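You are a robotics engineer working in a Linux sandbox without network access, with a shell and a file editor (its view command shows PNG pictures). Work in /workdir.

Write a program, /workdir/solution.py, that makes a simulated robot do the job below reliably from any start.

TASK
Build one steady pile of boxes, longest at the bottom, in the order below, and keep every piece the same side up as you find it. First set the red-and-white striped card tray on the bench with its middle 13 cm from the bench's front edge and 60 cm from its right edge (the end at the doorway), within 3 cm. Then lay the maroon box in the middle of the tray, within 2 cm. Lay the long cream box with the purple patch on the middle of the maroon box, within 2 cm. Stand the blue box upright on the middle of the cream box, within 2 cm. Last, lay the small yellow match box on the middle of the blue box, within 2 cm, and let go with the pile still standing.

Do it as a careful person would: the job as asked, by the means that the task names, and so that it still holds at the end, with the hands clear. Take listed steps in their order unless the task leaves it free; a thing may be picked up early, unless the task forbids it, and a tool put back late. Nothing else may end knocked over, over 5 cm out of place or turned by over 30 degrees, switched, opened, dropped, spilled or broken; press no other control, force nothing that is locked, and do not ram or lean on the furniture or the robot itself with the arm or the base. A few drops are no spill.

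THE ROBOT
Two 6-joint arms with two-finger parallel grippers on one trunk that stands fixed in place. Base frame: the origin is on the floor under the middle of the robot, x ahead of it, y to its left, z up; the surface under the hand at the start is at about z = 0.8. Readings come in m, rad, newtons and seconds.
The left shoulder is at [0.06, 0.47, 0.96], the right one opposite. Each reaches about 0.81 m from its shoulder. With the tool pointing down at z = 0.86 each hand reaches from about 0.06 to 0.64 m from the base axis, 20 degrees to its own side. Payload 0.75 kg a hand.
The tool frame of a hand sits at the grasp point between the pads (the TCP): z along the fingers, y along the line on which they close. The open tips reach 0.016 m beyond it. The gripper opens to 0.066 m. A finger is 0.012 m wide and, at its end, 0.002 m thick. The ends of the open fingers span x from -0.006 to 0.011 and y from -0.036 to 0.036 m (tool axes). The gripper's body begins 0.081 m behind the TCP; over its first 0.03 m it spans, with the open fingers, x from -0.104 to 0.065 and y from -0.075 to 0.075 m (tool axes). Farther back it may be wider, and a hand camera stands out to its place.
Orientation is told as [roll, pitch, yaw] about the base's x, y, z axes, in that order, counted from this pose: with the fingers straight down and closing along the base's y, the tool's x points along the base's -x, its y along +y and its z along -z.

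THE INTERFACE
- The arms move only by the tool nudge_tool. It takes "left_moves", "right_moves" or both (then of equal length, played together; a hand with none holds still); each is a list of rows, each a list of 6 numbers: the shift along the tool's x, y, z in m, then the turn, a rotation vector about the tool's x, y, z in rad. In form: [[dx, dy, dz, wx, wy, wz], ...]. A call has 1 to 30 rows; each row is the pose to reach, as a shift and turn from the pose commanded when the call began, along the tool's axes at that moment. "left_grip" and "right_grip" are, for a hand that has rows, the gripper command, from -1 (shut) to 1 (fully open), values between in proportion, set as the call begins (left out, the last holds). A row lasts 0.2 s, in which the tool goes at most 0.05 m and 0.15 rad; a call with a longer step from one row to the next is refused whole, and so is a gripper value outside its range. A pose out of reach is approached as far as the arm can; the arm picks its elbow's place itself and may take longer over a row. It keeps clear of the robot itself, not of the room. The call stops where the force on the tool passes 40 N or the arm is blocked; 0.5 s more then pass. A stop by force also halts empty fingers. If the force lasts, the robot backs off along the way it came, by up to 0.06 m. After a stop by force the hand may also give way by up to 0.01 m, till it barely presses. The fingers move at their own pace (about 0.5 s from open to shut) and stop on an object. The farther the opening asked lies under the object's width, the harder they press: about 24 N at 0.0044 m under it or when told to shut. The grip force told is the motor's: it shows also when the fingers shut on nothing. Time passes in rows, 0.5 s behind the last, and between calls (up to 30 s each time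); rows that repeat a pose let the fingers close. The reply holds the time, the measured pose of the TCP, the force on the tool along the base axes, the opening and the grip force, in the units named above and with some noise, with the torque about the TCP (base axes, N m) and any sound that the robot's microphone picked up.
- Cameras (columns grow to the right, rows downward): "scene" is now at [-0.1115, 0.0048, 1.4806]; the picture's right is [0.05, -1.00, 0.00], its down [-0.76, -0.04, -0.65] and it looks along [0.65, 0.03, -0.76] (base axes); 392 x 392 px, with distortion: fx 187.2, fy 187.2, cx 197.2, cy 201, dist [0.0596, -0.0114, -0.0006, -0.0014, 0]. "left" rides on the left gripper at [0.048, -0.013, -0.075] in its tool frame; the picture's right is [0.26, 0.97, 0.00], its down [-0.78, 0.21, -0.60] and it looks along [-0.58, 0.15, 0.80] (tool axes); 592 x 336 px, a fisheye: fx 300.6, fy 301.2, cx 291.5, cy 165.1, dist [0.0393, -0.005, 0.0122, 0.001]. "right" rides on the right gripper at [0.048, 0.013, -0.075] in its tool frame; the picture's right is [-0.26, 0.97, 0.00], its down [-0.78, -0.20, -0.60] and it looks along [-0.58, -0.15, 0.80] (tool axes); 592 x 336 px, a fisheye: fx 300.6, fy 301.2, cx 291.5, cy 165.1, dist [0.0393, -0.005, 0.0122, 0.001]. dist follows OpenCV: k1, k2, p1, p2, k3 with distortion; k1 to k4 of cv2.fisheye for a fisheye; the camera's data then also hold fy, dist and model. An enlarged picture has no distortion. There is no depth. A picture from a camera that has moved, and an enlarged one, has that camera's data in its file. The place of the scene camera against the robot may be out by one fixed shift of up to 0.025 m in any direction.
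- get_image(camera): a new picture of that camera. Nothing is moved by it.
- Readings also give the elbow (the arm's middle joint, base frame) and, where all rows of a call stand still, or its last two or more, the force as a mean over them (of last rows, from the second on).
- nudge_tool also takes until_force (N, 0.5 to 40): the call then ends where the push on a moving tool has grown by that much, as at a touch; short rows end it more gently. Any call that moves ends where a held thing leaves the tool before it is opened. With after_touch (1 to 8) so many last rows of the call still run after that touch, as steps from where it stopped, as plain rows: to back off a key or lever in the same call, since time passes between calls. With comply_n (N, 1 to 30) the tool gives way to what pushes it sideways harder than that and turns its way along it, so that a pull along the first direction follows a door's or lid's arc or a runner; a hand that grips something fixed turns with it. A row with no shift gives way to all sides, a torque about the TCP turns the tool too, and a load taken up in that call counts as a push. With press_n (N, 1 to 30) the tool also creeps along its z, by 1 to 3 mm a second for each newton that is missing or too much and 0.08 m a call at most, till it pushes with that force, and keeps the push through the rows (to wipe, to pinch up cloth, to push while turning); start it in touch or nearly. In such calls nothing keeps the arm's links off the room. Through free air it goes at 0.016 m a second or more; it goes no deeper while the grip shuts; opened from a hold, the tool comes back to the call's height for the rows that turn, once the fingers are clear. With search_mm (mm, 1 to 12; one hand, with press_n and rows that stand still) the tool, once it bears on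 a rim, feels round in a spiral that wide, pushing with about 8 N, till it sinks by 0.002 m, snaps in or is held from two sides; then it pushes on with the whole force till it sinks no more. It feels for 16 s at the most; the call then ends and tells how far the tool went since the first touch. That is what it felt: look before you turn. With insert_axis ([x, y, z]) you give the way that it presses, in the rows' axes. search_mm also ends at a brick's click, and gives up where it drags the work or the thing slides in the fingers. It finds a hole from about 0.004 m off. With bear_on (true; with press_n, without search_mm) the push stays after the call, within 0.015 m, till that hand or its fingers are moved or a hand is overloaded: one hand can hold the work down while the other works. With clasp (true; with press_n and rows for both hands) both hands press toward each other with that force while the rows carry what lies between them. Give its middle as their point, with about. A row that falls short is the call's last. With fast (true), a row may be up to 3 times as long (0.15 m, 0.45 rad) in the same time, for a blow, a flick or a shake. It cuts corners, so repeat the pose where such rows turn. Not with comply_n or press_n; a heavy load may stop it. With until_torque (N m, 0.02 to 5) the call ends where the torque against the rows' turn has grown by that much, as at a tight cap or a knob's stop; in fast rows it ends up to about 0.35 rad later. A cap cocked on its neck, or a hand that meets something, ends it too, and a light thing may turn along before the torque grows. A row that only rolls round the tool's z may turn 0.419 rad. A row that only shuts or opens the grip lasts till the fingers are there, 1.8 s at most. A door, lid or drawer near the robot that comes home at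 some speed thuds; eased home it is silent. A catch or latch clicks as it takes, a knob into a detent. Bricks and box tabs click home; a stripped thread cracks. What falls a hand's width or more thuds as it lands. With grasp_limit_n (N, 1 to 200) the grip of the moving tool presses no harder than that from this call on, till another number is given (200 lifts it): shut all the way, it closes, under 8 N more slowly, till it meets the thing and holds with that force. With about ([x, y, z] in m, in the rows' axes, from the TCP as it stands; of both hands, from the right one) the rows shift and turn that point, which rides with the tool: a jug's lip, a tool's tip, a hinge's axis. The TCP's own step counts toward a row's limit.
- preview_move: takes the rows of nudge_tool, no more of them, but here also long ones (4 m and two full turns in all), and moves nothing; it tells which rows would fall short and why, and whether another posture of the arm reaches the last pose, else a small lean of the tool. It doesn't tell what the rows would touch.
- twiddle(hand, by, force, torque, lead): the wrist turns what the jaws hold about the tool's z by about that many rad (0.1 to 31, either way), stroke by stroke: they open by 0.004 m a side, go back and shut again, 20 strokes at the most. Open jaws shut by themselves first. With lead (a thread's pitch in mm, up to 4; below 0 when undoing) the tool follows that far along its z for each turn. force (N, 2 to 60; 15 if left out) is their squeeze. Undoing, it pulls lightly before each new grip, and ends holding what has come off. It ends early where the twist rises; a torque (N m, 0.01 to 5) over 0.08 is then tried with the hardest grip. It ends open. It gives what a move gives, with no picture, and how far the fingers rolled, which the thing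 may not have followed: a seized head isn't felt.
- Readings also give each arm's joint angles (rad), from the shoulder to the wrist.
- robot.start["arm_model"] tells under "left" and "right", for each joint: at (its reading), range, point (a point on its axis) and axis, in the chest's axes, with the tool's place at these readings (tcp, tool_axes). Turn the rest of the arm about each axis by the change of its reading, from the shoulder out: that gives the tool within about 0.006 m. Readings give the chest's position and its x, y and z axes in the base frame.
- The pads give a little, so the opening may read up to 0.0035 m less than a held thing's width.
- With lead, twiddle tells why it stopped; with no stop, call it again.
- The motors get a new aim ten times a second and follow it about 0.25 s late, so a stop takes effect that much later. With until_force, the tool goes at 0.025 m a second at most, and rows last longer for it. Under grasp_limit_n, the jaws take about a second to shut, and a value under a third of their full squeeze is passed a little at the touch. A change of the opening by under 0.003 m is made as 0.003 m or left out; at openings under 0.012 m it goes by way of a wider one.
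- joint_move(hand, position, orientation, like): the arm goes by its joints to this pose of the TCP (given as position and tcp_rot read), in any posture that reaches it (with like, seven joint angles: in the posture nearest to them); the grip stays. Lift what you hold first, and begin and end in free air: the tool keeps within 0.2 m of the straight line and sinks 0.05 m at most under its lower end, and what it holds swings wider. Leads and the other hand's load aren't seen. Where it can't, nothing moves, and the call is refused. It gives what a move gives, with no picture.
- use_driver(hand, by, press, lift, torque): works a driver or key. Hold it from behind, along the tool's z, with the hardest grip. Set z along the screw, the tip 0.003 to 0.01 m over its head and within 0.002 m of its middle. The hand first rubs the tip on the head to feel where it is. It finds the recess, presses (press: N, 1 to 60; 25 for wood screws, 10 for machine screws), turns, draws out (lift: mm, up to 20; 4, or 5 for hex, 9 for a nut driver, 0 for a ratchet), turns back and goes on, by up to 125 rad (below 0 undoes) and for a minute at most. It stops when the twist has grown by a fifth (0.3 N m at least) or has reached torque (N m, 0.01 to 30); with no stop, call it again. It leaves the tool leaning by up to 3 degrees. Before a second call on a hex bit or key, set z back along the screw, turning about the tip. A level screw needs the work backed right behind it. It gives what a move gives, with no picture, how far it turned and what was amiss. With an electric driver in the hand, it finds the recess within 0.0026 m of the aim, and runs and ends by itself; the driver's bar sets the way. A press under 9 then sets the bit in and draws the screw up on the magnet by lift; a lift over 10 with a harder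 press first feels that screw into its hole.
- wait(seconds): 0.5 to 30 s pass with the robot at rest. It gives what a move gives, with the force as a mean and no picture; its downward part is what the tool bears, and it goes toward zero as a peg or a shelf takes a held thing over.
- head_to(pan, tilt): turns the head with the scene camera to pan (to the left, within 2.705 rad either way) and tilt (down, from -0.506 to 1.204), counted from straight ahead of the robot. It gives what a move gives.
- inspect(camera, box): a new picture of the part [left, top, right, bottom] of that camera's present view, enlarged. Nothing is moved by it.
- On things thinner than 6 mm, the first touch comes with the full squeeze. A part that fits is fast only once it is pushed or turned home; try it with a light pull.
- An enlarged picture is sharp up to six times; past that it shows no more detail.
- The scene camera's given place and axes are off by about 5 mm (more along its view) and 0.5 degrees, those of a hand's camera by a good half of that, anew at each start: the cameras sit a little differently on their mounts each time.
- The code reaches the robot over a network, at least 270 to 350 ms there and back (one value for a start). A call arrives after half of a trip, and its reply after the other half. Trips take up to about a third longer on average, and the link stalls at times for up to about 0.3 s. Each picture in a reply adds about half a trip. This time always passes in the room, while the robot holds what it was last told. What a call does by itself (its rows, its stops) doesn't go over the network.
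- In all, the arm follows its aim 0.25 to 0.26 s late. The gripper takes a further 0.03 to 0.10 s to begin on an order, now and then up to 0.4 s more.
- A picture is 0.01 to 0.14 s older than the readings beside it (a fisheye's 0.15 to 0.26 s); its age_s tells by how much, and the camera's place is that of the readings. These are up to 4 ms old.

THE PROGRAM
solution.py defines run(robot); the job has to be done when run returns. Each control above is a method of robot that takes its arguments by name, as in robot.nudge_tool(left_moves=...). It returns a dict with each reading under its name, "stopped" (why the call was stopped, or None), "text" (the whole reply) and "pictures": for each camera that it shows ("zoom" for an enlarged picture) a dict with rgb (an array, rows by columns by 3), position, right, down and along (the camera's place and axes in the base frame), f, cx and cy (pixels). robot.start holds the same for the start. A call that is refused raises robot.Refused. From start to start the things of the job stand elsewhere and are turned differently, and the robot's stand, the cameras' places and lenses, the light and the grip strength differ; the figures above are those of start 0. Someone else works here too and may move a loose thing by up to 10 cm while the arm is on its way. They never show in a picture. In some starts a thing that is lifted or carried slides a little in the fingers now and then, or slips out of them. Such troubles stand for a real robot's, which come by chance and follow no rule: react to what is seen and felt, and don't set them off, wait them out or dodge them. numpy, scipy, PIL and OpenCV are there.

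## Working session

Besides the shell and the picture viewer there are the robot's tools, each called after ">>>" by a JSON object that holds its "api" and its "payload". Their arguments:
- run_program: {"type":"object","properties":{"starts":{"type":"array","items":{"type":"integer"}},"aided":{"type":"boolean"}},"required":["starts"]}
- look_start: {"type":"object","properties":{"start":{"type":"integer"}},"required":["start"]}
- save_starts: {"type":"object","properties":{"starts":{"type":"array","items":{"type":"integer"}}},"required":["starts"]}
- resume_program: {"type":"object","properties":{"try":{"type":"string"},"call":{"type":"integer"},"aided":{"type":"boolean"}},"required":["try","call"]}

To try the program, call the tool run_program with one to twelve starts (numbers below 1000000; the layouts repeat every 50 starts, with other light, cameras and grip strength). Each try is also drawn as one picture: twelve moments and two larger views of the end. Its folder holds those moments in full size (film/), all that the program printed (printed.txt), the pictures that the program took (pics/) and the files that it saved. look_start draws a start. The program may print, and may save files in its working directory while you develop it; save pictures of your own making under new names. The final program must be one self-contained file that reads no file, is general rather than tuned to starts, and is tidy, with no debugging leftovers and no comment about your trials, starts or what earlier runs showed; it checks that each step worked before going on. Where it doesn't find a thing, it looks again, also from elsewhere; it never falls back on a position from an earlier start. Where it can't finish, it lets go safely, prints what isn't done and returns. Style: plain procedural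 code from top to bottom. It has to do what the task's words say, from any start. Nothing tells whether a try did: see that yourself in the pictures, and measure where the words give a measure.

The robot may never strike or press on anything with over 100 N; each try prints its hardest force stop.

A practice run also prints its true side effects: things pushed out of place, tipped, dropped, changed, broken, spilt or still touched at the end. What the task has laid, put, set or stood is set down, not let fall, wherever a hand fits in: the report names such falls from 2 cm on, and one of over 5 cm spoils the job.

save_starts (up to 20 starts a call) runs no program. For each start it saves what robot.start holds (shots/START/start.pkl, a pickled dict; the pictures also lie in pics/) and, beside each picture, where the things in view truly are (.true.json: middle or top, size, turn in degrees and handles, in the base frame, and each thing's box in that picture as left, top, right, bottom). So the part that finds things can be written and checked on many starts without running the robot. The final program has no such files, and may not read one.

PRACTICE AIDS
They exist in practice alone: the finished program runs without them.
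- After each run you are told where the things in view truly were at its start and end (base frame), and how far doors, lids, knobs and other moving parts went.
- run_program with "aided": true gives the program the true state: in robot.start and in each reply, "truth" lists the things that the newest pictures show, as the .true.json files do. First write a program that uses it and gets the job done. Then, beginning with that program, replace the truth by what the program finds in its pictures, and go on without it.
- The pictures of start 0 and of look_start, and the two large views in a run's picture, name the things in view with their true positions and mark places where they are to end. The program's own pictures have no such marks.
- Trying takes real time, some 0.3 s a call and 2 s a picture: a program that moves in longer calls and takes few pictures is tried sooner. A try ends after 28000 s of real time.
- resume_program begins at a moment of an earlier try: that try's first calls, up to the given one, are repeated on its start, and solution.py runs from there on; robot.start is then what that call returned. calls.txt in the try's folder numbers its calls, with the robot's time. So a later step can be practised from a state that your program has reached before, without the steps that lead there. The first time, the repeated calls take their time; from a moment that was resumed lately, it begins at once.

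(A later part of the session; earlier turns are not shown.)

```bash
cd /workdir && cat src/d_motion.py src/e_plan.py
```

```text
# ---------------------------------------------------------------- moving the arms

def heading_of(pose):
    return np.arctan2(-pose["R"][0, 1], pose["R"][1, 1])


def shoulder_of(job, hand):
    return to_world(job["chest"], job["arm"][hand]["point"][1])


def wrist_from_shoulder(job, hand, pose):
    return pose["p"] - WRIST_TO_TCP * pose["R"][:, 2] - shoulder_of(job, hand)


def twist_of(job, hand, pose):
    """The hand's heading, counted from the direction in which its arm points."""
    x, y, _ = wrist_from_shoulder(job, hand, pose)
    return wrap(heading_of(pose) - np.arctan2(y, x))


def send(job, hand, aims, grip=None):
    """One call of nudge_tool through these commanded poses; False if it was stopped."""
    rows = [np.zeros(6)]
    for aim in aims + aims[-1:]:
        step = relative(job["aim"][hand], aim)
        row = np.r_[step["p"], turn_between(np.eye(3), step["R"])]
        change = row - rows[-1]
        count = int(max(np.linalg.norm(change[:3]) / 0.045, np.linalg.norm(change[3:]) / 0.14)) + 1
        rows += list(np.linspace(rows[-1], row, count + 1)[1:])
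    rows = rows[1:31]
    arguments = {hand + "_moves": [row.tolist() for row in rows]}
    if grip is not None:
        arguments[hand + "_grip"] = grip
    try:
        job["read"] = job["robot"].nudge_tool(**arguments)
    except job["robot"].Refused:
        return False
    last = attached(job["aim"][hand], {"p": rows[-1][:3], "R": turn(rows[-1][3:])})
    job["aim"][hand] = read_pose(job["read"], hand) if job["read"]["stopped"] else last
    move_load(job, hand)
    return not job["read"]["stopped"]


def set_opening(job, hand, opening):
    grip = float(np.clip(2 * opening / FULL_OPENING - 1, -1, 1))
    send(job, hand, [job["aim"][hand]] * 3, grip)


def drive(job, hand, poses):
    """Lead a hand through true poses. Each joint trails its aim by its friction and its sag."""
    start = wanted = expected = joint_angles(job, hand)
    sag = job["sag"][hand]
    lead = inverse(job, hand, job["aim"][hand], start) - sag
    aims = []
    for pose in poses:
        error = expected_error(job, hand, wanted)[0]
        reading = {"p": pose["p"] - error[:3], "R": turn(-error[3:]) @ pose["R"]}
        wanted = inverse(job, hand, reading, wanted)
        ahead = wanted - expected
        lead = np.where(np.abs(ahead) > 0.0015, wanted + np.sign(ahead) * JOINT_LAG, lead)
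        expected = np.clip(expected, lead - JOINT_LAG, lead + JOINT_LAG)
        aims.append(forward(job, hand, lead + sag))
    if not send(job, hand, aims):
        return False
    gain = 0.9 if np.abs(expected - start).max() > 0.15 else 0.6
    job["sag"][hand] = np.clip(sag + gain * (expected - joint_angles(job, hand)), -0.06, 0.06)
    return True


def relax(job, hand):
    """Bring the aim back to where the hand is, so that it neither presses nor creeps."""
    send(job, hand, [forward(job, hand, joint_angles(job, hand) + job["sag"][hand])])


def move_load(job, hand):
    load = job["load"][hand]
    if load:
        job["things"][load["name"]] = attached(true_pose(job, hand), load)


def follow(job, hand, poses, pace=0.005):
    """Go straight from each of these poses to the next, by so many metres a row."""
    steps = [true_pose(job, hand)]
    for pose in poses:
        last = steps[-1]
        shift, turning = pose["p"] - last["p"], turn_between(last["R"], pose["R"])
        count = int(max(np.linalg.norm(shift), np.linalg.norm(turning) / 4) / pace) + 1
        steps += [{"p": last["p"] + part * shift, "R": turn(part * turning) @ last["R"]}
                  for part in np.arange(1, count + 1) / count]
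    return all(drive(job, hand, steps[k:k + 22]) for k in range(1, len(steps), 22))


def is_near(pose, goal, shift, angle):
    return (np.linalg.norm(pose["p"] - goal["p"]) < shift
            and np.linalg.norm(turn_between(pose["R"], goal["R"])) < angle)


def settle(job, hand, pose, shift=0.002):
    """Go straight to a pose and correct until the readings agree with it."""
    for _ in range(4):
        if is_near(true_pose(job, hand), pose, shift, 10 * shift):
            return True
        if not follow(job, hand, [pose]):
            return False
    now = true_pose(job, hand)
    between_fingers = abs(to_local(pose, now["p"])[1]) < 2 * shift
    return between_fingers and is_near(now, pose, 3.5 * shift, 25 * shift)


def ground_under(job, points):
    """The height of the bench, and of the tools and bottles that stand farther back on it."""
    depth = to_local(job["bench"], points)[:, 0]
    return BENCH_Z + 0.18 * ramp(depth, CLEAR_DEPTH + 0.01, CLEAR_DEPTH + 0.15)


def lowest_safe(job, hand, pose, clearance):
    """The least height of the TCP at which the hand and its load pass over everything."""
    points, load = hand_points(hand, opening_of(job, hand)), job["load"][hand]
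    room_to_slide = 0
    if load:
        half = SIGNS * SIZE[load["name"]] / 2
        shells = [along_edges(half * scale, 0.012) for scale in (1, [0.4, 0.4, 1])]
        points = np.vstack([points, to_world(load, np.vstack(shells))])
        room_to_slide = GRIP_DEPTH[load["name"]] / 2
    points = to_world(pose, points)
    ground = ground_under(job, points)
    for thing in others_than(job, load and load["name"]):
        near = outside_footprint(thing, points) < 0.025
        ground[near] = np.maximum(ground[near], top_of(thing) + room_to_slide)
    return pose["p"][2] + (ground + clearance - points[:, 2]).max()


def raised_clear(job, hand, pose, clearance):
    return offset(pose, UP * max(0, lowest_safe(job, hand, pose, clearance) - pose["p"][2]))


def path_between(job, hand, start, end):
    """Poses along the straight line, swinging round the way that the wrist can go."""
    twists = twist_of(job, hand, end) - twist_of(job, hand, start)
    swing = twists + wrap(heading_of(end) - heading_of(start) - twists)
    swung = turn(swing * UP) @ start["R"]
    shift, rest = end["p"] - start["p"], turn_between(swung, end["R"])
    count = int(max(np.linalg.norm(shift) / 0.02, (abs(swing) + np.linalg.norm(rest)) / 0.08)) + 1
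    return [{"p": start["p"] + part * shift,
             "R": turn((part - 1) * swing * UP) @ turn(part * rest) @ swung}
            for part in np.linspace(0, 1, count + 1)]


def travel(job, hand, end):
    """Go to a pose, rising over what lies between. A load is otherwise kept close to the bench."""
    poses = path_between(job, hand, true_pose(job, hand), end)
    index = np.arange(len(poses))
    loaded = job["load"][hand] is not None
    clearance = CARRY_CLEARANCE if loaded else 0.025
    heights = np.array([lowest_safe(job, hand, pose, clearance) for pose in poses])
    for k in index[[0, -1]] if loaded else index:
        heights[k] = max(heights[k], poses[k]["p"][2])
    heights = (heights - 0.025 * np.abs(index - index[:, None])).max(1)
    poses = [offset(pose, UP * (height - pose["p"][2])) for pose, height in zip(poses, heights)]
    return follow(job, hand, poses + [end], 0.021)


def rest_pose(job, hand):
    """A pose in which the arm is out of the way and out of the scene camera's view."""
    return {"p": shoulder_of(job, hand) + [0.24, -0.05 * SIDE[hand], 0.14], "R": TOOL_DOWN}


def withdraw(job, hand):
    if not is_near(true_pose(job, hand), rest_pose(job, hand), 0.04, 0.3):
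        travel(job, hand, rest_pose(job, hand))
    if opening_of(job, hand) < FULL_OPENING - 0.002 and not job["load"][hand]:
        set_opening(job, hand, FULL_OPENING)


# ---------------------------------------------------------------- deciding what to do

def tray_goal(job):
    return to_world(job["bench"], np.array([FROM_FRONT_EDGE, FROM_RIGHT_EDGE, 0.0]))


def surface_of(thing):
    """The height at which something lies on this piece."""
    return bottom_of(thing) + TRAY_FLOOR if thing["name"] == "tray" else top_of(thing)


def landed(job, thing):
    """The piece flat on whatever lies under its middle."""
    floors = [surface_of(other) for other in others_than(job, thing["name"])
              if outside_footprint(other, thing["p"]) < 0 and surface_of(other) < thing["p"][2]]
    floor = max(floors, default=BENCH_Z)
    return resting(thing["name"], thing["p"], yaw_of(thing), floor, face_down(thing))


def lies_on(upper, lower):
    return upper["p"][2] > lower["p"][2] - 0.005 and footprint_gap(upper, lower) < -0.002


def piece_below(name):
    return ORDER[ORDER.index(name) - 1]


def pieces_above(name):
    return ORDER[ORDER.index(name) + 1:]


def place_in_pile(job, name):
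    """The piece as it should lie on the one before it. The pile runs along the bench's edge."""
    if name == "tray":
        return resting(name, tray_goal(job), yaw_of(job["bench"]) + np.pi / 2, BENCH_Z)
    before = piece_below(name)
    below = job["things"][before] if is_in_place(job, before) else place_in_pile(job, before)
    return resting(name, below["p"], yaw_of(below), surface_of(below))


def is_in_place(job, name):
    """Whether a piece is where it belongs; one that others lie on is judged less strictly."""
    if name not in job["things"]:
        return False
    thing, wanted = job["things"][name], place_in_pile(job, name)
    along, across, up = np.abs(to_local(wanted, thing["p"]))
    covered = any(lies_on(other, thing) for other in others_than(job, name))
    return (np.hypot(along, across) < TOLERANCE[name] * (0.8 if covered else 0.6)
            and up < 0.006 and tilt_of(thing) < 0.1 and (name != "blue" or across < 0.01))


def pile_targets(job, name):
    """Poses for a piece in the pile, each with a cost for lying askew."""
    wanted = place_in_pile(job, name)
    step = np.pi / 12 if name in ("blue", "yellow") else np.pi
    return [(dict(wanted, R=turn(angle * UP) @ wanted["R"]), 1.5 * abs(wrap(angle, np.pi / 2)))
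            for angle in np.arange(0, 2 * np.pi - 0.01, step)]


def in_the_way(job, name):
    """A later piece that lies on this one or takes the room it needs, the highest first."""
    thing, wanted = job["things"][name], place_in_pile(job, name)
    route = np.linspace(thing["p"], wanted["p"])
    blockers = []
    for other in filter(None, map(job["things"].get, pieces_above(name))):
        room = 0.06 if other["name"] in ("blue", "yellow") else 0.008
        too_tall = (name == "tray" and other["name"] == "blue"
                    and level_distance(route, other["p"]).min() < 0.15)
        if too_tall or lies_on(other, thing) or footprint_gap(wanted, other) < room:
            blockers.append(other)
    return max(blockers, key=top_of)["name"] if blockers else None


def parking_spots(job, name):
    """Places on bare bench, clear of the other pieces and of the tray's way, each with a cost."""
    grid = block(np.arange(0.07, CLEAR_DEPTH - 0.06, 0.02), np.arange(0.08, 1.25, 0.02), (0,))
    spots = to_world(job["bench"], grid)
    radius = level_distance(corners(job["things"][name]), job["things"][name]["p"]).max()
    room = level_distance(spots, tray_goal(job)) - 0.22
    for other in others_than(job, name):
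        wanted = 0.15 if name == "blue" and other["name"] in ("maroon", "cream") else 0.04
        room = np.minimum(room, outside_footprint(other, spots) - radius - wanted)
    if name != "tray":
        for p in np.linspace(job["things"]["tray"]["p"], tray_goal(job), 20):
            room = np.minimum(room, level_distance(spots, p) - 0.115 - radius)
    costs = (4 * level_distance(spots, job["things"][name]["p"]) + 0.5 * ramp(room, 0.04, 0)
             + 3 * ramp(np.abs(grid[:, 0] - CLEAR_DEPTH / 2) + radius, 0.09, 0.14))
    views, chosen = wide_views(job), []
    for k in np.argsort(costs):
        apart = all(level_distance(spots[k], spot) > 0.06 for spot, _ in chosen)
        if room[k] > 0 and apart and len(chosen) < 8 and is_bare(job, views, spots[k], radius):
            chosen.append((spots[k], costs[k]))
    return chosen


def parking_targets(job, name):
    """Poses out of the way, each with a cost that includes going on from there to the pile."""
    thing, in_pile, onward = job["things"][name], pile_targets(job, name), []
    for hand, grip in itertools.product(HANDS, grips_for(thing)):
        put = min(cost + strain(job, hand, attached(at, grip["pose"])) for at, cost in in_pile)
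        if put < np.inf:
            onward.append((hand, grip["pose"], grip["cost"] + put))
    angles = np.arange(0, 6.2, np.pi / 6 if name in ("blue", "yellow") else np.pi / 2)
    targets = []
    for (spot, cost), angle in itertools.product(parking_spots(job, name), angles):
        parked = resting(name, spot, yaw_of(job["bench"]) + angle, BENCH_Z, face_down(thing))
        later = [put + strain(job, hand, attached(parked, pose)) for hand, pose, put in onward]
        targets.append((parked, cost + min(later + [HOPELESS])))
    return targets


def is_bare(job, views, spot, radius):
    points = spot + (radius + 0.01) * block(np.linspace(-1, 1, 9), np.linspace(-1, 1, 9), (0,))
    looks = []
    for view in views:
        seen = in_sight(view, points, job["things"].values())
        looks += list(pick(view["colour"]["bench"], project(view, points[seen])))
    return len(looks) > 30 and np.mean(looks) > 0.8


def grips_for(thing):
    """Ways to hold a piece: the hand's pose in the piece's frame, width, opening and cost."""
    face = face_down(thing)
    size = np.abs(face) @ SIZE[thing["name"]]
    usual_depth = min(GRIP_DEPTH[thing["name"]], size[2] - 0.003)
    grips = []
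    for quarter, lean in itertools.product(range(4), np.radians(np.arange(0, 51, 5))):
        ahead, axes = level_direction(quarter * np.pi / 2), tool_axes(quarter * np.pi / 2, lean)
        length, width = size[quarter % 2], size[1 - quarter % 2]
        if thing["name"] == "tray":
            holds = [(side * width / 2 * axes[:, 1], 0.002, 0.03, usual_depth, 2 * (width > length))
                     for side in (-1, 1)]
        elif width < FULL_OPENING - 0.008:
            holds = [(0 * ahead, width, min(FULL_OPENING, width + 0.022), usual_depth, 10 * width)]
            if length > 0.1:
                holds += [(shift * ahead, width, width + 0.009, depth,
                           1.5 + 40 * abs(shift) + 0.03 / depth)
                          for shift in (-0.02, 0, 0.02) for depth in (0.011, 0.018)]
        else:
            continue
        tips = (finger_solids(0.0)[0][:4] @ axes[2]).min()
        for place, thickness, opening, depth, cost in holds:
            pad = axes @ [0.002, 0, 0.016 - 0.45 * depth]
            p = place - (pad @ ahead) * ahead + UP * (size[2] / 2 - depth - tips)
            grips.append({"pose": {"p": face.T @ p, "R": face.T @ axes}, "width": thickness,
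                          "opening": opening, "stroke": depth / np.cos(lean) + 0.016,
                          "cost": cost + (lean / 0.6) ** 2})
    return grips


def backed_off(pose, distance):
    return offset(pose, -distance * pose["R"][:, 2])


def look_pose(take, grip):
    """The pose from which a hand's camera sees the whole piece before the hand closes in."""
    return attached(take, {"p": np.array([0.04, 0, -0.05 - grip["stroke"]]), "R": np.eye(3)})


def strain(job, hand, pose):
    """The cost of a pose to the arm: infinite out of reach, or with the wrist nearly straight."""
    wrist = wrist_from_shoulder(job, hand, offset(pose, 0.02 * UP))
    reach, twist = np.linalg.norm(wrist), abs(twist_of(job, hand, pose))
    if not 0.22 < reach < ARM_LENGTH - 0.007 or twist > 2.2 or pose["R"][2, 2] > -0.55:
        return np.inf
    forearm_pitch = np.arcsin(wrist[2] / reach) - np.arccos(reach / ARM_LENGTH)
    outward = level_direction(np.arctan2(wrist[1], wrist[0]))
    bend = pose["R"][:, 2] @ (np.sin(forearm_pitch) * outward - np.cos(forearm_pitch) * UP)
    if bend < 0.12:
        return np.inf
    return (6 * ramp(ARM_LENGTH - reach, 0.062, 0.007) ** 2 + 2 * ramp(reach, 0.3, 0.2)
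            + 4 * ramp(bend, 0.5, 0.12) ** 2 + (twist / 1.5) ** 2)


def crowding(job, hand, name, pose, grip):
    """The cost of coming close to the bench or to other pieces, and the closest of those."""
    local = hand_points(hand, grip["opening"])
    points = np.vstack([to_world(backed_off(pose, back), local) for back in (0, grip["stroke"])])
    margin = np.tile(np.interp(local[:, 2], [-0.07, -0.03, 0.016], [0.02, 0.006, 0.003]), 2)
    gaps = {None: points[:, 2] - ground_under(job, points)}
    gaps.update({thing["name"]: distance_to(thing, points) for thing in others_than(job, name)})
    costs = {other: 8 * np.maximum(1 - gap / margin, 0).max() ** 2 for other, gap in gaps.items()}
    return sum(costs.values()), max(costs, key=costs.get)


def hiding(job, pose):
    """The cost of a hand's coming between the scene camera and what it holds."""
    sight = pose["p"] - job["whole scene"]["p"]
    return 3 * ramp(np.arccos(pose["R"][:, 2] @ sight / np.linalg.norm(sight)), 0.8, 0.3)


def plan_move(job, name, targets):
    """The hand, grip and target that are easiest together, or None if nothing is in reach."""
    options = []
    for hand, grip in itertools.product(HANDS, grips_for(job["things"][name])):
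        take = attached(job["things"][name], grip["pose"])
        first = grip["cost"] + strain(job, hand, take)
        if first == np.inf:
            continue
        crowded, neighbour = crowding(job, hand, name, take, grip)
        tried = sum(failed["hand"] == hand and is_near(failed["take"], take, 0.02, 0.3)
                    for failed in job["failed plans"])
        first += crowded + 2 * tried
        for target, cost in targets:
            put = attached(target, grip["pose"])
            cost += first + strain(job, hand, put) + hiding(job, put)
            options.append(dict(grip, name=name, hand=hand, take=take, put=put, target=target,
                                cost=cost, hindrance=neighbour if crowded > 8 else None))
    best = None
    for plan in sorted(options, key=lambda option: option["cost"]):
        if plan["cost"] >= (best["cost"] if best else np.inf):
            break
        hand, take, put = plan["hand"], plan["take"], plan["put"]
        on_the_way = [look_pose(take, plan)] + path_between(job, hand, take, put)[::3]
        worst = max(strain(job, hand, pose) for pose in on_the_way)
        plan["cost"] += crowding(job, hand, name, put, plan)[0] + 0.4 * np.clip(worst - 2, 0, 10)
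        if best is None or plan["cost"] < best["cost"]:
            best = plan
    return best


def next_plan(job, name):
    """The move that brings this piece into the pile, or one that prepares for that."""
    blocker = in_the_way(job, name)
    if blocker:
        return plan_move(job, blocker, parking_targets(job, blocker))
    direct = plan_move(job, name, pile_targets(job, name))
    if direct and direct["cost"] < 12:
        return direct
    aside = direct["hindrance"] if direct and direct["hindrance"] in pieces_above(name) else name
    detour = plan_move(job, aside, parking_targets(job, aside))
    if detour and detour["cost"] + 2 < (direct["cost"] if direct else HOPELESS):
        return detour
    return direct
```

```bash
cd /workdir && cat dev.py mk.sh ed.py replay.py t26.py t27.py; ls runs | tail -30
```

```text
# ======== development wrapper ========
import pickle, time, traceback
np.set_printoptions(precision=3, suppress=True, linewidth=170)
TN={'striped card tray':'tray','maroon fuse box':'maroon','gasket shellac box':'cream','blue spark plug box':'blue','yellow match box':'yellow'}
LOG=[];NOTES=[];TRUTH={};JOB=[None]
def note(*a): NOTES.append('%3d '%len(LOG)+' '.join(str(x) for x in a))
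def mm(v): return str(np.round(np.array(v)*1000,1))
class Proxy:
    def __init__(s,r):
        s.r=r;s.start=r.start;s.Refused=r.Refused
    def __getattr__(s,n):
        def call(**k):
            try: rep=getattr(s.r,n)(**k)
            except s.r.Refused as e:
                LOG.append((n,k,str(e)));note('REFUSED',n,e);raise
            LOG.append((n,k,dict(rep,pictures={c:{a:b for a,b in p.items() if a!='rgb'} for c,p in rep.get('pictures',{}).items()})))
            for t in rep.get('truth') or []:
                if t['name'] in TN and 'centre' in t: TRUTH[TN[t['name']]]=t
            if rep.get('stopped'): note('STOPPED',rep['stopped'])
            ex=[l for l in rep.get('text','').split('\n') if any(w in l.lower() for w in('sound','short','slip','left the','hear'))]
            if ex and n=='nudge_tool': note('TEXT',ex)
            return rep
        return call
def show(t):
    if not t: return str(t)
    s='%s %s yaw %.1f tilt %.1f'%(t['name'],mm(t['p']),np.degrees(yaw_of(t)),np.degrees(tilt_of(t)))
    T=TRUTH.get(t['name'])
    if T: s+=' | err %s yaw %.1f truetilt %s'%(mm(t['p']-np.array(T['centre'])),np.degrees(wrap(yaw_of(t)-np.radians(T['yaw']),np.pi)),T.get('tilt'))
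    return s
def fitstr(f): return '%d/%d c%.2f'%(f['met'],f['count'],f['colour'])
def hook(name,after):
    f=globals()[name]
    def g(*a,**k):
        r=f(*a,**k)
        try: after(r,*a,**k)
        except Exception as e: note('hook error',name,repr(e))
        return r
    globals()[name]=g
LASTFIT=[None];FITS=[]
import sys
hook('agreement',lambda r,*a:LASTFIT.__setitem__(0,r) or FITS.append((sys._getframe(2).f_code.co_name,r,a,relative(current(a[0][0]),current(a[1])))) or FITS.__delitem__(slice(0,-40)))
hook('new_job',lambda r,*a:JOB.__setitem__(0,r))
hook('find_pieces',lambda r,job,*a:[note('   seen',show(t),fitstr(t) if 'met' in t else '') for t in job['things'].values()]+[missing_pieces(job) and note('MISSING',missing_pieces(job))])
hook('find_missing_in',lambda r,job,v:note('!! elsewhere',missing_pieces(job),[show(t) for t in job['things'].values()][-1:]))
hook('survey',lambda r,job:note('survey',r,'goal',mm(tray_goal(job)),'yaw %.1f'%np.degrees(yaw_of(job['bench'])),'mount',mm(job['mount']['left']),mm(job['mount']['right'])))
def bend_of(job,hand,pose):
    w=wrist_from_shoulder(job,hand,pose);x,y,z=w
    pitch=np.arctan2(z,np.hypot(x,y))-np.arccos(min(np.linalg.norm(w)/0.6,1))
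    return pose['R'][:,2]@(np.sin(pitch)*level_direction(np.arctan2(y,x))-np.cos(pitch)*UP)
def _plan(p,job,name,*a,**k):
    if not p: return note('PLAN none',name)
    take=attached(job['things'][name],p['pose']);put=attached(p['target'],p['pose'])
    note('PLAN',name,p['hand'],'cost %.1f'%p['cost'],'lean %.0f'%np.degrees(np.arccos(-take['R'][2,2])),'head %.0f>%.0f'%(np.degrees(heading_of(take)),np.degrees(heading_of(put))),'reach %.3f>%.3f'%tuple(np.linalg.norm(wrist_from_shoulder(job,p['hand'],x)) for x in(take,put)),'bend %.2f>%.2f'%tuple(bend_of(job,p['hand'],x) for x in(take,put)),'open %.3f'%p['opening'],'to',mm(p['target']['p']),p['hindrance'] or '')
hook('plan_move',_plan)
def _sight(ok,job,hand,wanted=None):
    f=FITS[-1];v=f[2][0][0];d=v['free']['x']-v['free']['mean']
    note('  sight','' if ok else 'FAILED',hand,'innov',mm(d[:3]),np.round(np.degrees(d[3:]),1),fitstr(f[1]))
hook('sight_hand',_sight)
hook('still_there',lambda r,job,n:note('  still_there',n,r))
hook('settle',lambda r,job,hand,pose,*a:note('  settle',r,mm(true_pose(job,hand)['p']-pose['p']),'%.1f'%np.degrees(np.linalg.norm(turn_between(pose['R'],true_pose(job,hand)['R'])))))
hook('pick_up',lambda r,job,p:note(' pick_up',r,'width',opening_of(job,p['hand'])))
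hook('sight_load',lambda r,job,hand,*a,**k:note('  load',show(r),*[fitstr(f[1]) for f in FITS if f[0]=='sight_load'][-1:],'w',opening_of(job,hand)))
def _seat(r,job,hand):
    b=job['seat']
    if r is not b and b['name']!='tray': note('  seat' if b['met']==np.inf else '  !! seat',r and (mm(r['p']-b['p']),np.round(np.degrees(turn_between(b['R'],r['R'])),1),fitstr(r)))
hook('seat_in_fingers',_seat)
hook('lift',lambda r,*a:r or note('  lift False'))
hook('find_fallen',lambda r,*a:note('!! fallen',show(r),r and fitstr(r),r and np.round(r['R'][:,2],2)))
hook('touch_down',lambda r,job,hand,t:note('  touch',mm(job['things'][t['name']]['p']-t['p']),job['read'][hand+'_wrist_force']))
hook('set_down',lambda r,*a:note(' set_down',r))
MOST_MOVES=13
INJECT=None
BLIND=None
#INJECT
if BLIND:
    STATE={'pan':0,'rounds':0,'bench':0}
    hook('turn_head',lambda r,job,pan:STATE.update(pan=pan))
    hook('move_piece',lambda r,*a:STATE.update(rounds=STATE['rounds']+1))
    _find_in=find_in
    def find_in(job,views,name):
        if 'blind' not in STATE: STATE['blind']=BLIND[job['rnd'].integers(len(BLIND))];note('!! BLIND',STATE['blind'])
        lv=STATE['blind'].get(name,0);scene=views[0]['model']!='fisheye'
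        if STATE['rounds']==0 and scene and (lv==2 or lv==1 and STATE['pan']==0): return None
        return _find_in(job,views,name)
    _find_bench=find_bench
    def find_bench(job,views):
        r=_find_bench(job,views);note('!! bench pan',STATE['pan'],r and mm(to_world(r,np.array([.13,.6,0]))))
        return None if STATE['pan']!=0.2 else r
EVENTS={}
def _events(job,robot):
    rnd=np.random.default_rng(int(abs(robot.start['right_position'][0]*1e4+robot.start['left_position'][1]*1e7)));job['rnd']=rnd
    for key,kind in (INJECT[rnd.integers(len(INJECT))] if INJECT else []): EVENTS[key]=kind
hook('new_job',_events)
_carry=carry_over
def carry_over(job,hand,target):
    global follow
    name=job['load'][hand]['name'];kind=EVENTS.pop((name,bool(level_distance(target['p'],tray_goal(job))<.05)),None)
    if not kind: return _carry(job,hand,target)
    rnd=job['rnd'];f=follow;far=rnd.uniform(.04,.13) if kind=='drop' else rnd.uniform(.2,.3)
    def part(job,hand,poses,pace): return f(job,hand,poses[:1]+[p for p in poses[1:] if level_distance(p['p'],poses[-1]['p'])>far],pace)
    follow=part;_carry(job,hand,target);follow=f
    if kind=='tip':
        p=true_pose(job,hand);s=rnd.choice([-1,1]);f(job,hand,[{'p':p['p']+[0,0,.005],'R':turn(p['R'][:,1]*.62*(1 if p['R'][2,0]*0+np.cross(p['R'][:,1],p['R'][:,2])[2]<0 else -1))@p['R']}],.012)
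    note('!! INJECT',kind,name,mm(job['things'][name]['p']))
    set_opening(job,hand,min(.066,job['grip width']+(.008 if kind=='slide' else .02)));set_opening(job,hand,0)
    return _carry(job,hand,target) if kind=='slide' and is_holding(job,hand) else False
_run=run
def run(robot):
    t0=time.process_time()
    try: _run(Proxy(robot))
    except Exception:
        note(traceback.format_exc());print(traceback.format_exc()[-600:])
    note('cpu %.0f clock %s'%(time.process_time()-t0,JOB[0]['read']['clock']))
    if type(robot).__name__!='Replay':
        pickle.dump((robot.start,LOG),open('log.pkl','wb'));open('notes.txt','w').write('\n'.join(NOTES)+'\n')
#!/bin/bash
cd /workdir; cat src/[a-z]_*.py > clean.py; if [ "$1" = clean ]; then cp clean.py solution.py; else cat clean.py > solution.py; python3 -c "import sys;print(open('dev.py').read().replace('#INJECT',sys.argv[1]),end='')" "$1" >> solution.py; fi; python3 -m py_compile solution.py && wc -l clean.py
import re
def sub(f,a,b):
    f='/workdir/src/'+{'a':'a_geometry','b':'b_vision','c':'c_survey','d':'d_motion','e':'e_plan','f':'f_handle'}[f]+'.py' if len(f)==1 else f
    s=open(f).read(); assert s.count(a)==1,(f,a,s.count(a)); open(f,'w').write(s.replace(a,b))
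def func(name,text):
    """replace a top-level function wherever it is"""
    import glob
    for f in glob.glob('/workdir/src/?_*.py'):
        s=open(f).read();m=re.search(r'^def %s\(.*?(?=^def |^# ---|\Z)'%name,s,re.S|re.M)
        if m:
            open(f,'w').write(s[:m.start()]+(text.strip('\n')+'\n\n\n' if text.strip() else '')+s[m.end():]);return
    raise KeyError(name)
"""python3 replay.py RUN from to [kinds]: rerun the run's own solution.py (or NEW=1: the current one) on its logged replies; draw the fits between two calls"""
import sys,os,glob,pickle,cv2,numpy as np
def load(run):
    start,log=pickle.load(open(f'{run}/log.pkl','rb'))
    files=[f for f in sorted(glob.glob(f'{run}/pics/*.png'),key=lambda f:int(os.path.basename(f).split('_')[0])) if not os.path.basename(f).startswith('000_')]
    k=0
    for n,a,rep in log:
        if isinstance(rep,dict):
            for c,p in rep['pictures'].items():
                p['file']=files[k] if k<len(files) else None;k+=1
    return start,log
class Done(BaseException): pass
class Replay:
    class Refused(Exception): pass
    def __init__(s,run,stop=1e9): s.start,s.log=load(run);s.k=0;s.stop=stop
    def __getattr__(s,n):
        def call(**a):
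            if s.k>=min(len(s.log),s.stop): raise Done
            m,b,rep=s.log[s.k];s.k+=1
            if m!=n or a.get('camera')!=b.get('camera'): print('diverged at',s.k,n,m);raise Done
            if isinstance(rep,str): raise s.Refused(rep)
            return dict(rep,pictures={c:dict(p,rgb=cv2.imread(p['file'])[...,::-1].copy()) for c,p in rep['pictures'].items()})
        return call
def program(run):
    G={};exec(compile(open('/workdir/solution.py' if os.environ.get('NEW') else f'{run}/solution.py').read(),'sol','exec'),G);return G
def overlay(G,view,things,only=None):
    view=G['current'](view);things=[G['current'](t) for t in things]
    im=view['rgb'].copy();m=np.isfinite(view['robot depth']);im[m]=(im[m]*0.85+np.array([25,0,25])).astype(np.uint8)
    for t in things:
        for u in G['visible_edges'](view,t,things)[1]: cv2.circle(im,tuple(np.int32(u*16)),20,(0,255,0) if t['name']==only else (0,200,255),-1,cv2.LINE_AA,4)
    return im
def sheet(ims,path,W=1500,h=280):
    ims=[cv2.resize(i,(int(i.shape[1]*h/i.shape[0]),h),interpolation=cv2.INTER_AREA) for i in ims];rows=[[]]
    for i in ims:
        if sum(j.shape[1] for j in rows[-1])+i.shape[1]>W: rows.append([])
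        rows[-1].append(i)
    rows=[np.hstack(r) for r in rows];W=max(r.shape[1] for r in rows)
    cv2.imwrite(path,np.vstack([np.pad(r,((0,0),(0,W-r.shape[1]),(0,0))) for r in rows])[...,::-1])
if __name__=='__main__':
    run=glob.glob(f'/workdir/runs/{sys.argv[1]}*')[0];spans=[tuple(map(int,s.split('-'))) for s in sys.argv[2].split(',')]
    kinds=sys.argv[3].split(',') if len(sys.argv)>3 else ['sight_load','sight_hand','still_there','fit_thing']
    G=program(run);r=Replay(run,max(s[-1] for s in spans));ims={}
    ag=G['agreement']
    def spy(views,thing,things):
        res=ag(views,thing,things);who=sys._getframe(1).f_code.co_name
        if who=='<dictcomp>': who='sight_hand'
        G['FITS'][-1]=(who,)+G['FITS'][-1][1:]
        if who in kinds and any(s[0]<=r.k<=s[-1] for s in spans):
            for v in views:
                im=overlay(G,v,list(things) or [thing],thing['name']);cv2.putText(im,'%d %s'%(r.k,who),(4,16),0,.55,(255,255,0),2);ims[r.k,id(v['rgb'])]=im
        return res
    G['agreement']=spy
    try: G['run'](r)
    except Done: pass
    if os.environ.get('NOTES'): print('\n'.join(n for n in G['NOTES'] if any(s[0]<=int(n.split()[0])<=s[-1] for s in spans)))
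    print(len(ims),'pictures');sheet(list(ims.values()),'/workdir/v/a.png',h=int(os.environ.get('H',280)))
import sys,glob,numpy as np
from replay import *
run=glob.glob(f'/workdir/runs/{sys.argv[1]}*')[0];a,b=map(int,sys.argv[2].split('-'))
G=program(run);r=Replay(run,b)
ft=G['fit_thing']
def fit_thing(job,views,t,*k):
    f=ft(job,views,t,*k)
    if a<=r.k<=b and (len(sys.argv)<4 or t['name'] in sys.argv[3]): print(r.k,sys._getframe(1).f_code.co_name,G['show'](f),G['fitstr'](f),'merit %.2f'%f['merit'],f['likely'],f['certain'])
    return f
G['fit_thing']=fit_thing
try: G['run'](r)
except Done: pass
import sys,glob,numpy as np
from replay import *
run=glob.glob(f'/workdir/runs/{sys.argv[1]}*')[0];a,b=map(int,sys.argv[2].split('-'));name=sys.argv[3]
G=program(run);r=Replay(run,b);ims=[]
fs=G['fit_standing']
def fit_standing(job,views,t,*k):
    f=fs(job,views,t,*k)
    if a<=r.k<=b and t['name']==name and sys._getframe(1).f_code.co_name=='fit_closely':
        l=G['fit_leaning'](job,views[0],f)
        for x in(f,l):
            print(r.k,G['show'](x),x and G['fitstr'](x),x and '%.2f'%x['merit'])
            if x: ims.append(overlay(G,views[0],G['others_than'](job,name)+[x],name))
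    return f
G['fit_standing']=fit_standing
try: G['run'](r)
except Done: pass
sheet(ims[:4],'/workdir/v/%s.png'%sys.argv[4],h=370)
014_start51
014_start53
015_start54
015_start55
015_start56
015_start57
015_start58
015_start59
016_start60
016_start61
016_start62
016_start63
016_start64
016_start65
016_start66
016_start67
016_start68
016_start69
016_start70
016_start71
017_start100
017_start101
017_start72
017_start73
017_start74
017_start75
017_start76
017_start77
017_start78
017_start79
```

```bash
cd /workdir && cp -r src src_017 && grep -n -v "settle\|  load\|seen \(tray\|cream\|blue\|yellow\)" runs/017_start78/notes.txt | sed -n 1,80p | cut -c1-190
```

```text
4: 15    seen maroon [ 436.7 -241.8  820. ] yaw 89.5 tilt 0.0 | err [ -1.3 -12.8   0. ] yaw -0.5 truetilt 0 74/77 c1.00
6: 28 survey True goal [406.4 -10.2 800. ] yaw -0.5 mount [-3.5 -0.3  3.9] [-1.6  0.1  4.1]
10: 33    seen maroon [ 432.2 -239.9  820. ] yaw 89.6 tilt 0.0 | err [ -5.8 -10.9  -0. ] yaw -0.4 truetilt 0 78/79 c1.00
12: 37 PLAN blue left cost 5.7 lean 30 head -14>-30 reach 0.534>0.335 bend 0.69>0.43 open 0.066 to [450.7 529.5 843.6] 
13: 40   still_there blue True
14: 41   sight  left innov [-4.2 -7.9 -0.5] [-1.4  2.3  2.4] 54/56 c1.00
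16: 43   sight  left innov [ 0.8  0.5 -1.3] [-0.   0.1 -0.1] 55/57 c1.00
19: 47   seat ('[-0.3 -0.3 -1.3]', array([ 0.3,  0.3, -0. ]), '43/49 c1.00')
20: 47  pick_up True width 0.0456
24: 56   !! seat ('[ 0.2 -0.3  0. ]', array([-0.3, -0.5,  0.2]), '48/49 c1.00')
26: 59   touch [-1.3 -1.5  2.1] [-2.8, 0.4, 15.6]
27: 60   !! seat ('[-0.2  0.   0. ]', array([-0.1,  0.9,  0.2]), '47/48 c1.00')
29: 61  set_down True
33: 70    seen maroon [ 432.2 -240.   820. ] yaw 89.6 tilt 0.0 | err [ -5.8 -11.   -0. ] yaw -0.4 truetilt 0 78/79 c1.00
35: 74 PLAN yellow left cost 5.5 lean 0 head -86>-0 reach 0.501>0.340 bend 0.89>0.70 open 0.066 to [351.5 630.3 807.5] 
36: 76   still_there yellow True
37: 77   sight  left innov [ 0.5 -3.4 -0.6] [-0.3 -0.3 -0.2] 42/48 c0.95
39: 79   sight  left innov [-0.6  0.3  0.7] [ 0.1 -0.3 -0.2] 64/72 c0.95
42: 83   seat ('[ 0.7 -0.2  1. ]', array([ 0.3, -4.5, -0.3]), '62/65 c0.88')
43: 83  pick_up True width 0.0481
45: 89   !! seat ('[-1.1  0.6  2.6]', array([-0.2,  7.3,  0.6]), '63/64 c0.93')
50: 99   touch [-0.2 -0.2  1.2] [-1.3, 1.4, 17.0]
51:100   !! seat ('[ 0.3  0.2 -0.6]', array([0.2, 3.6, 0. ]), '62/64 c0.90')
53:101  set_down True
57:110    seen maroon [ 432.2 -239.9  820. ] yaw 89.6 tilt 0.0 | err [ -5.8 -10.9  -0. ] yaw -0.4 truetilt 0 78/79 c1.00
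59:110 PLAN tray left cost 1.3 lean 20 head -1>-90 reach 0.324>0.506 bend 0.42>0.72 open 0.030 to [406.4 -10.2 810.2] 
60:112   still_there tray True
61:113   sight  left innov [ 1.5  0.4 -0.1] [ 0.1 -0.1  0.2] 39/42 c0.91
63:116   sight  left innov [ 0.3 -0.4  0. ] [-0.  -0.  -0.1] 13/14 c0.86
66:120  pick_up True width 0.002
71:133   touch [-0.   1.4  0.2] [2.2, -0.1, 5.5]
73:135  set_down True
77:146    seen maroon [ 432.2 -239.9  820. ] yaw 89.6 tilt 0.0 | err [ -5.8 -10.9  -0. ] yaw -0.4 truetilt 0 78/79 c1.00
79:146 PLAN maroon right cost 1.9 lean 20 head 90>90 reach 0.410>0.528 bend 0.65>0.78 open 0.066 to [405.9  -8.5 823.5] 
80:149   still_there maroon True
81:150   sight  right innov [-3.7 -3.4 -3.1] [-2.1  0.5 -1.7] 79/80 c1.00
83:152   sight  right innov [-0.6  0.4  0.2] [ 0.  -0.2  0.1] 47/47 c1.00
86:158   seat ('[ 1.1 -1.1  0.1]', array([ 0.4, -0.1,  0.1]), '36/36 c0.99')
87:158  pick_up True width 0.0542
88:160   !! seat ('[1.9 0.4 4.7]', array([ 0.2, -0.7,  0.3]), '38/38 c1.00')
90:162 !! INJECT slide maroon [ 434.2 -238.2  838.1]
91:165 STOPPED stopped in row 7 (right hand): the held thing left the tool; the commanded pose is now the measured one
92:165 TEXT ['stopped in row 7 (right hand): the held thing left the tool; the commanded pose is now the measured one']
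93:165  set_down False
94:165  set_down False
98:175    seen maroon [ 428.2 -168.1  820. ] yaw 89.4 tilt 0.0 | err [-4.8 20.9 -0. ] yaw -0.6 truetilt 0 61/72 c0.75
100:175 PLAN maroon right cost 1.8 lean 20 head 89>90 reach 0.440>0.528 bend 0.66>0.78 open 0.066 to [405.9  -8.5 823.5] 
101:178   still_there maroon True
102:179   sight FAILED right innov [0.7 0.5 0.3] [-0.1  0.  -0. ] 35/72 c0.87
103:179  pick_up False width 0.066
107:186    seen maroon [ 428.4 -168.   820. ] yaw 89.0 tilt 0.0 | err [-4.6 21.  -0. ] yaw -1.0 truetilt 0 61/72 c0.75
109:186 PLAN maroon right cost 3.2 lean 40 head 89>90 reach 0.405>0.480 bend 0.35>0.39 open 0.066 to [405.9  -8.5 823.5] 
110:189   still_there maroon True
111:190   sight FAILED right innov [-3.7  0.9 -1.6] [-0.1  0.6  0.6] 27/73 c0.88
112:190  pick_up False width 0.066
116:197    seen maroon [ 428.4 -168.   820. ] yaw 89.0 tilt 0.0 | err [-4.6 21.  -0. ] yaw -1.0 truetilt 0 61/72 c0.75
118:197 PLAN maroon right cost 3.8 lean 20 head 89>90 reach 0.440>0.528 bend 0.66>0.78 open 0.066 to [405.8  -8.5 823.5] 
119:200   still_there maroon False
120:200  pick_up False width 0.066
124:207    seen maroon [ 428.4 -168.1  820. ] yaw 88.9 tilt 0.0 | err [-4.6 20.9 -0. ] yaw -1.1 truetilt 0 61/72 c0.75
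126:207 PLAN maroon right cost 5.2 lean 20 head 89>90 reach 0.429>0.513 bend 0.67>0.76 open 0.064 to [405.9  -8.5 823.5] 
127:210   still_there maroon False
128:210  pick_up False width 0.066
132:217    seen maroon [ 428.2 -167.9  820. ] yaw 89.5 tilt 0.0 | err [-4.8 21.1 -0. ] yaw -0.5 truetilt 0 62/72 c0.75
134:217 PLAN maroon right cost 5.2 lean 40 head 89>90 reach 0.406>0.480 bend 0.36>0.39 open 0.066 to [405.9  -8.5 823.5] 
135:220   still_there maroon False
136:220  pick_up False width 0.066
140:232    seen maroon [ 427.9 -200.1  820. ] yaw 89.3 tilt 0.0 | err [ -5.1 -11.1  -0. ] yaw -0.7 truetilt 0 78/79 c1.00
142:232 PLAN maroon right cost 3.2 lean 40 head 89>90 reach 0.393>0.480 bend 0.37>0.39 open 0.066 to [405.9  -8.5 823.5] 
143:235   still_there maroon True
144:236   sight  right innov [-4.   0.6 -2. ] [-0.2  0.7  0.6] 67/73 c1.00
146:238   sight  right innov [-0.5  0.6 -0.2] [0.  0.1 0.1] 63/63 c1.00
149:242   seat ('[ 0.3  0.1 -0.5]', array([ 0.1,  0.3, -0.1]), '47/51 c0.00')
150:242  pick_up True width 0.0542
152:248   !! seat ('[ 0.2 -0.   0.1]', array([-0.4,  0. ,  0. ]), '48/52 c0.00')
154:251   still_there tray True
157:257   touch [1.4 1.8 2.4] [-11.3, -11.4, 4.3]
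159:260  set_down True
163:271    seen maroon [408.1  -5.9 823.5] yaw 89.7 tilt 0.0 | err [-3.9 -9.9 -0.5] yaw -0.3 truetilt 0 71/73 c0.93
165:271 PLAN cream right cost 1.6 lean 20 head 90>90 reach 0.285>0.537 bend 0.46>0.83 open 0.054 to [408.1  -5.9 861.5] 
```

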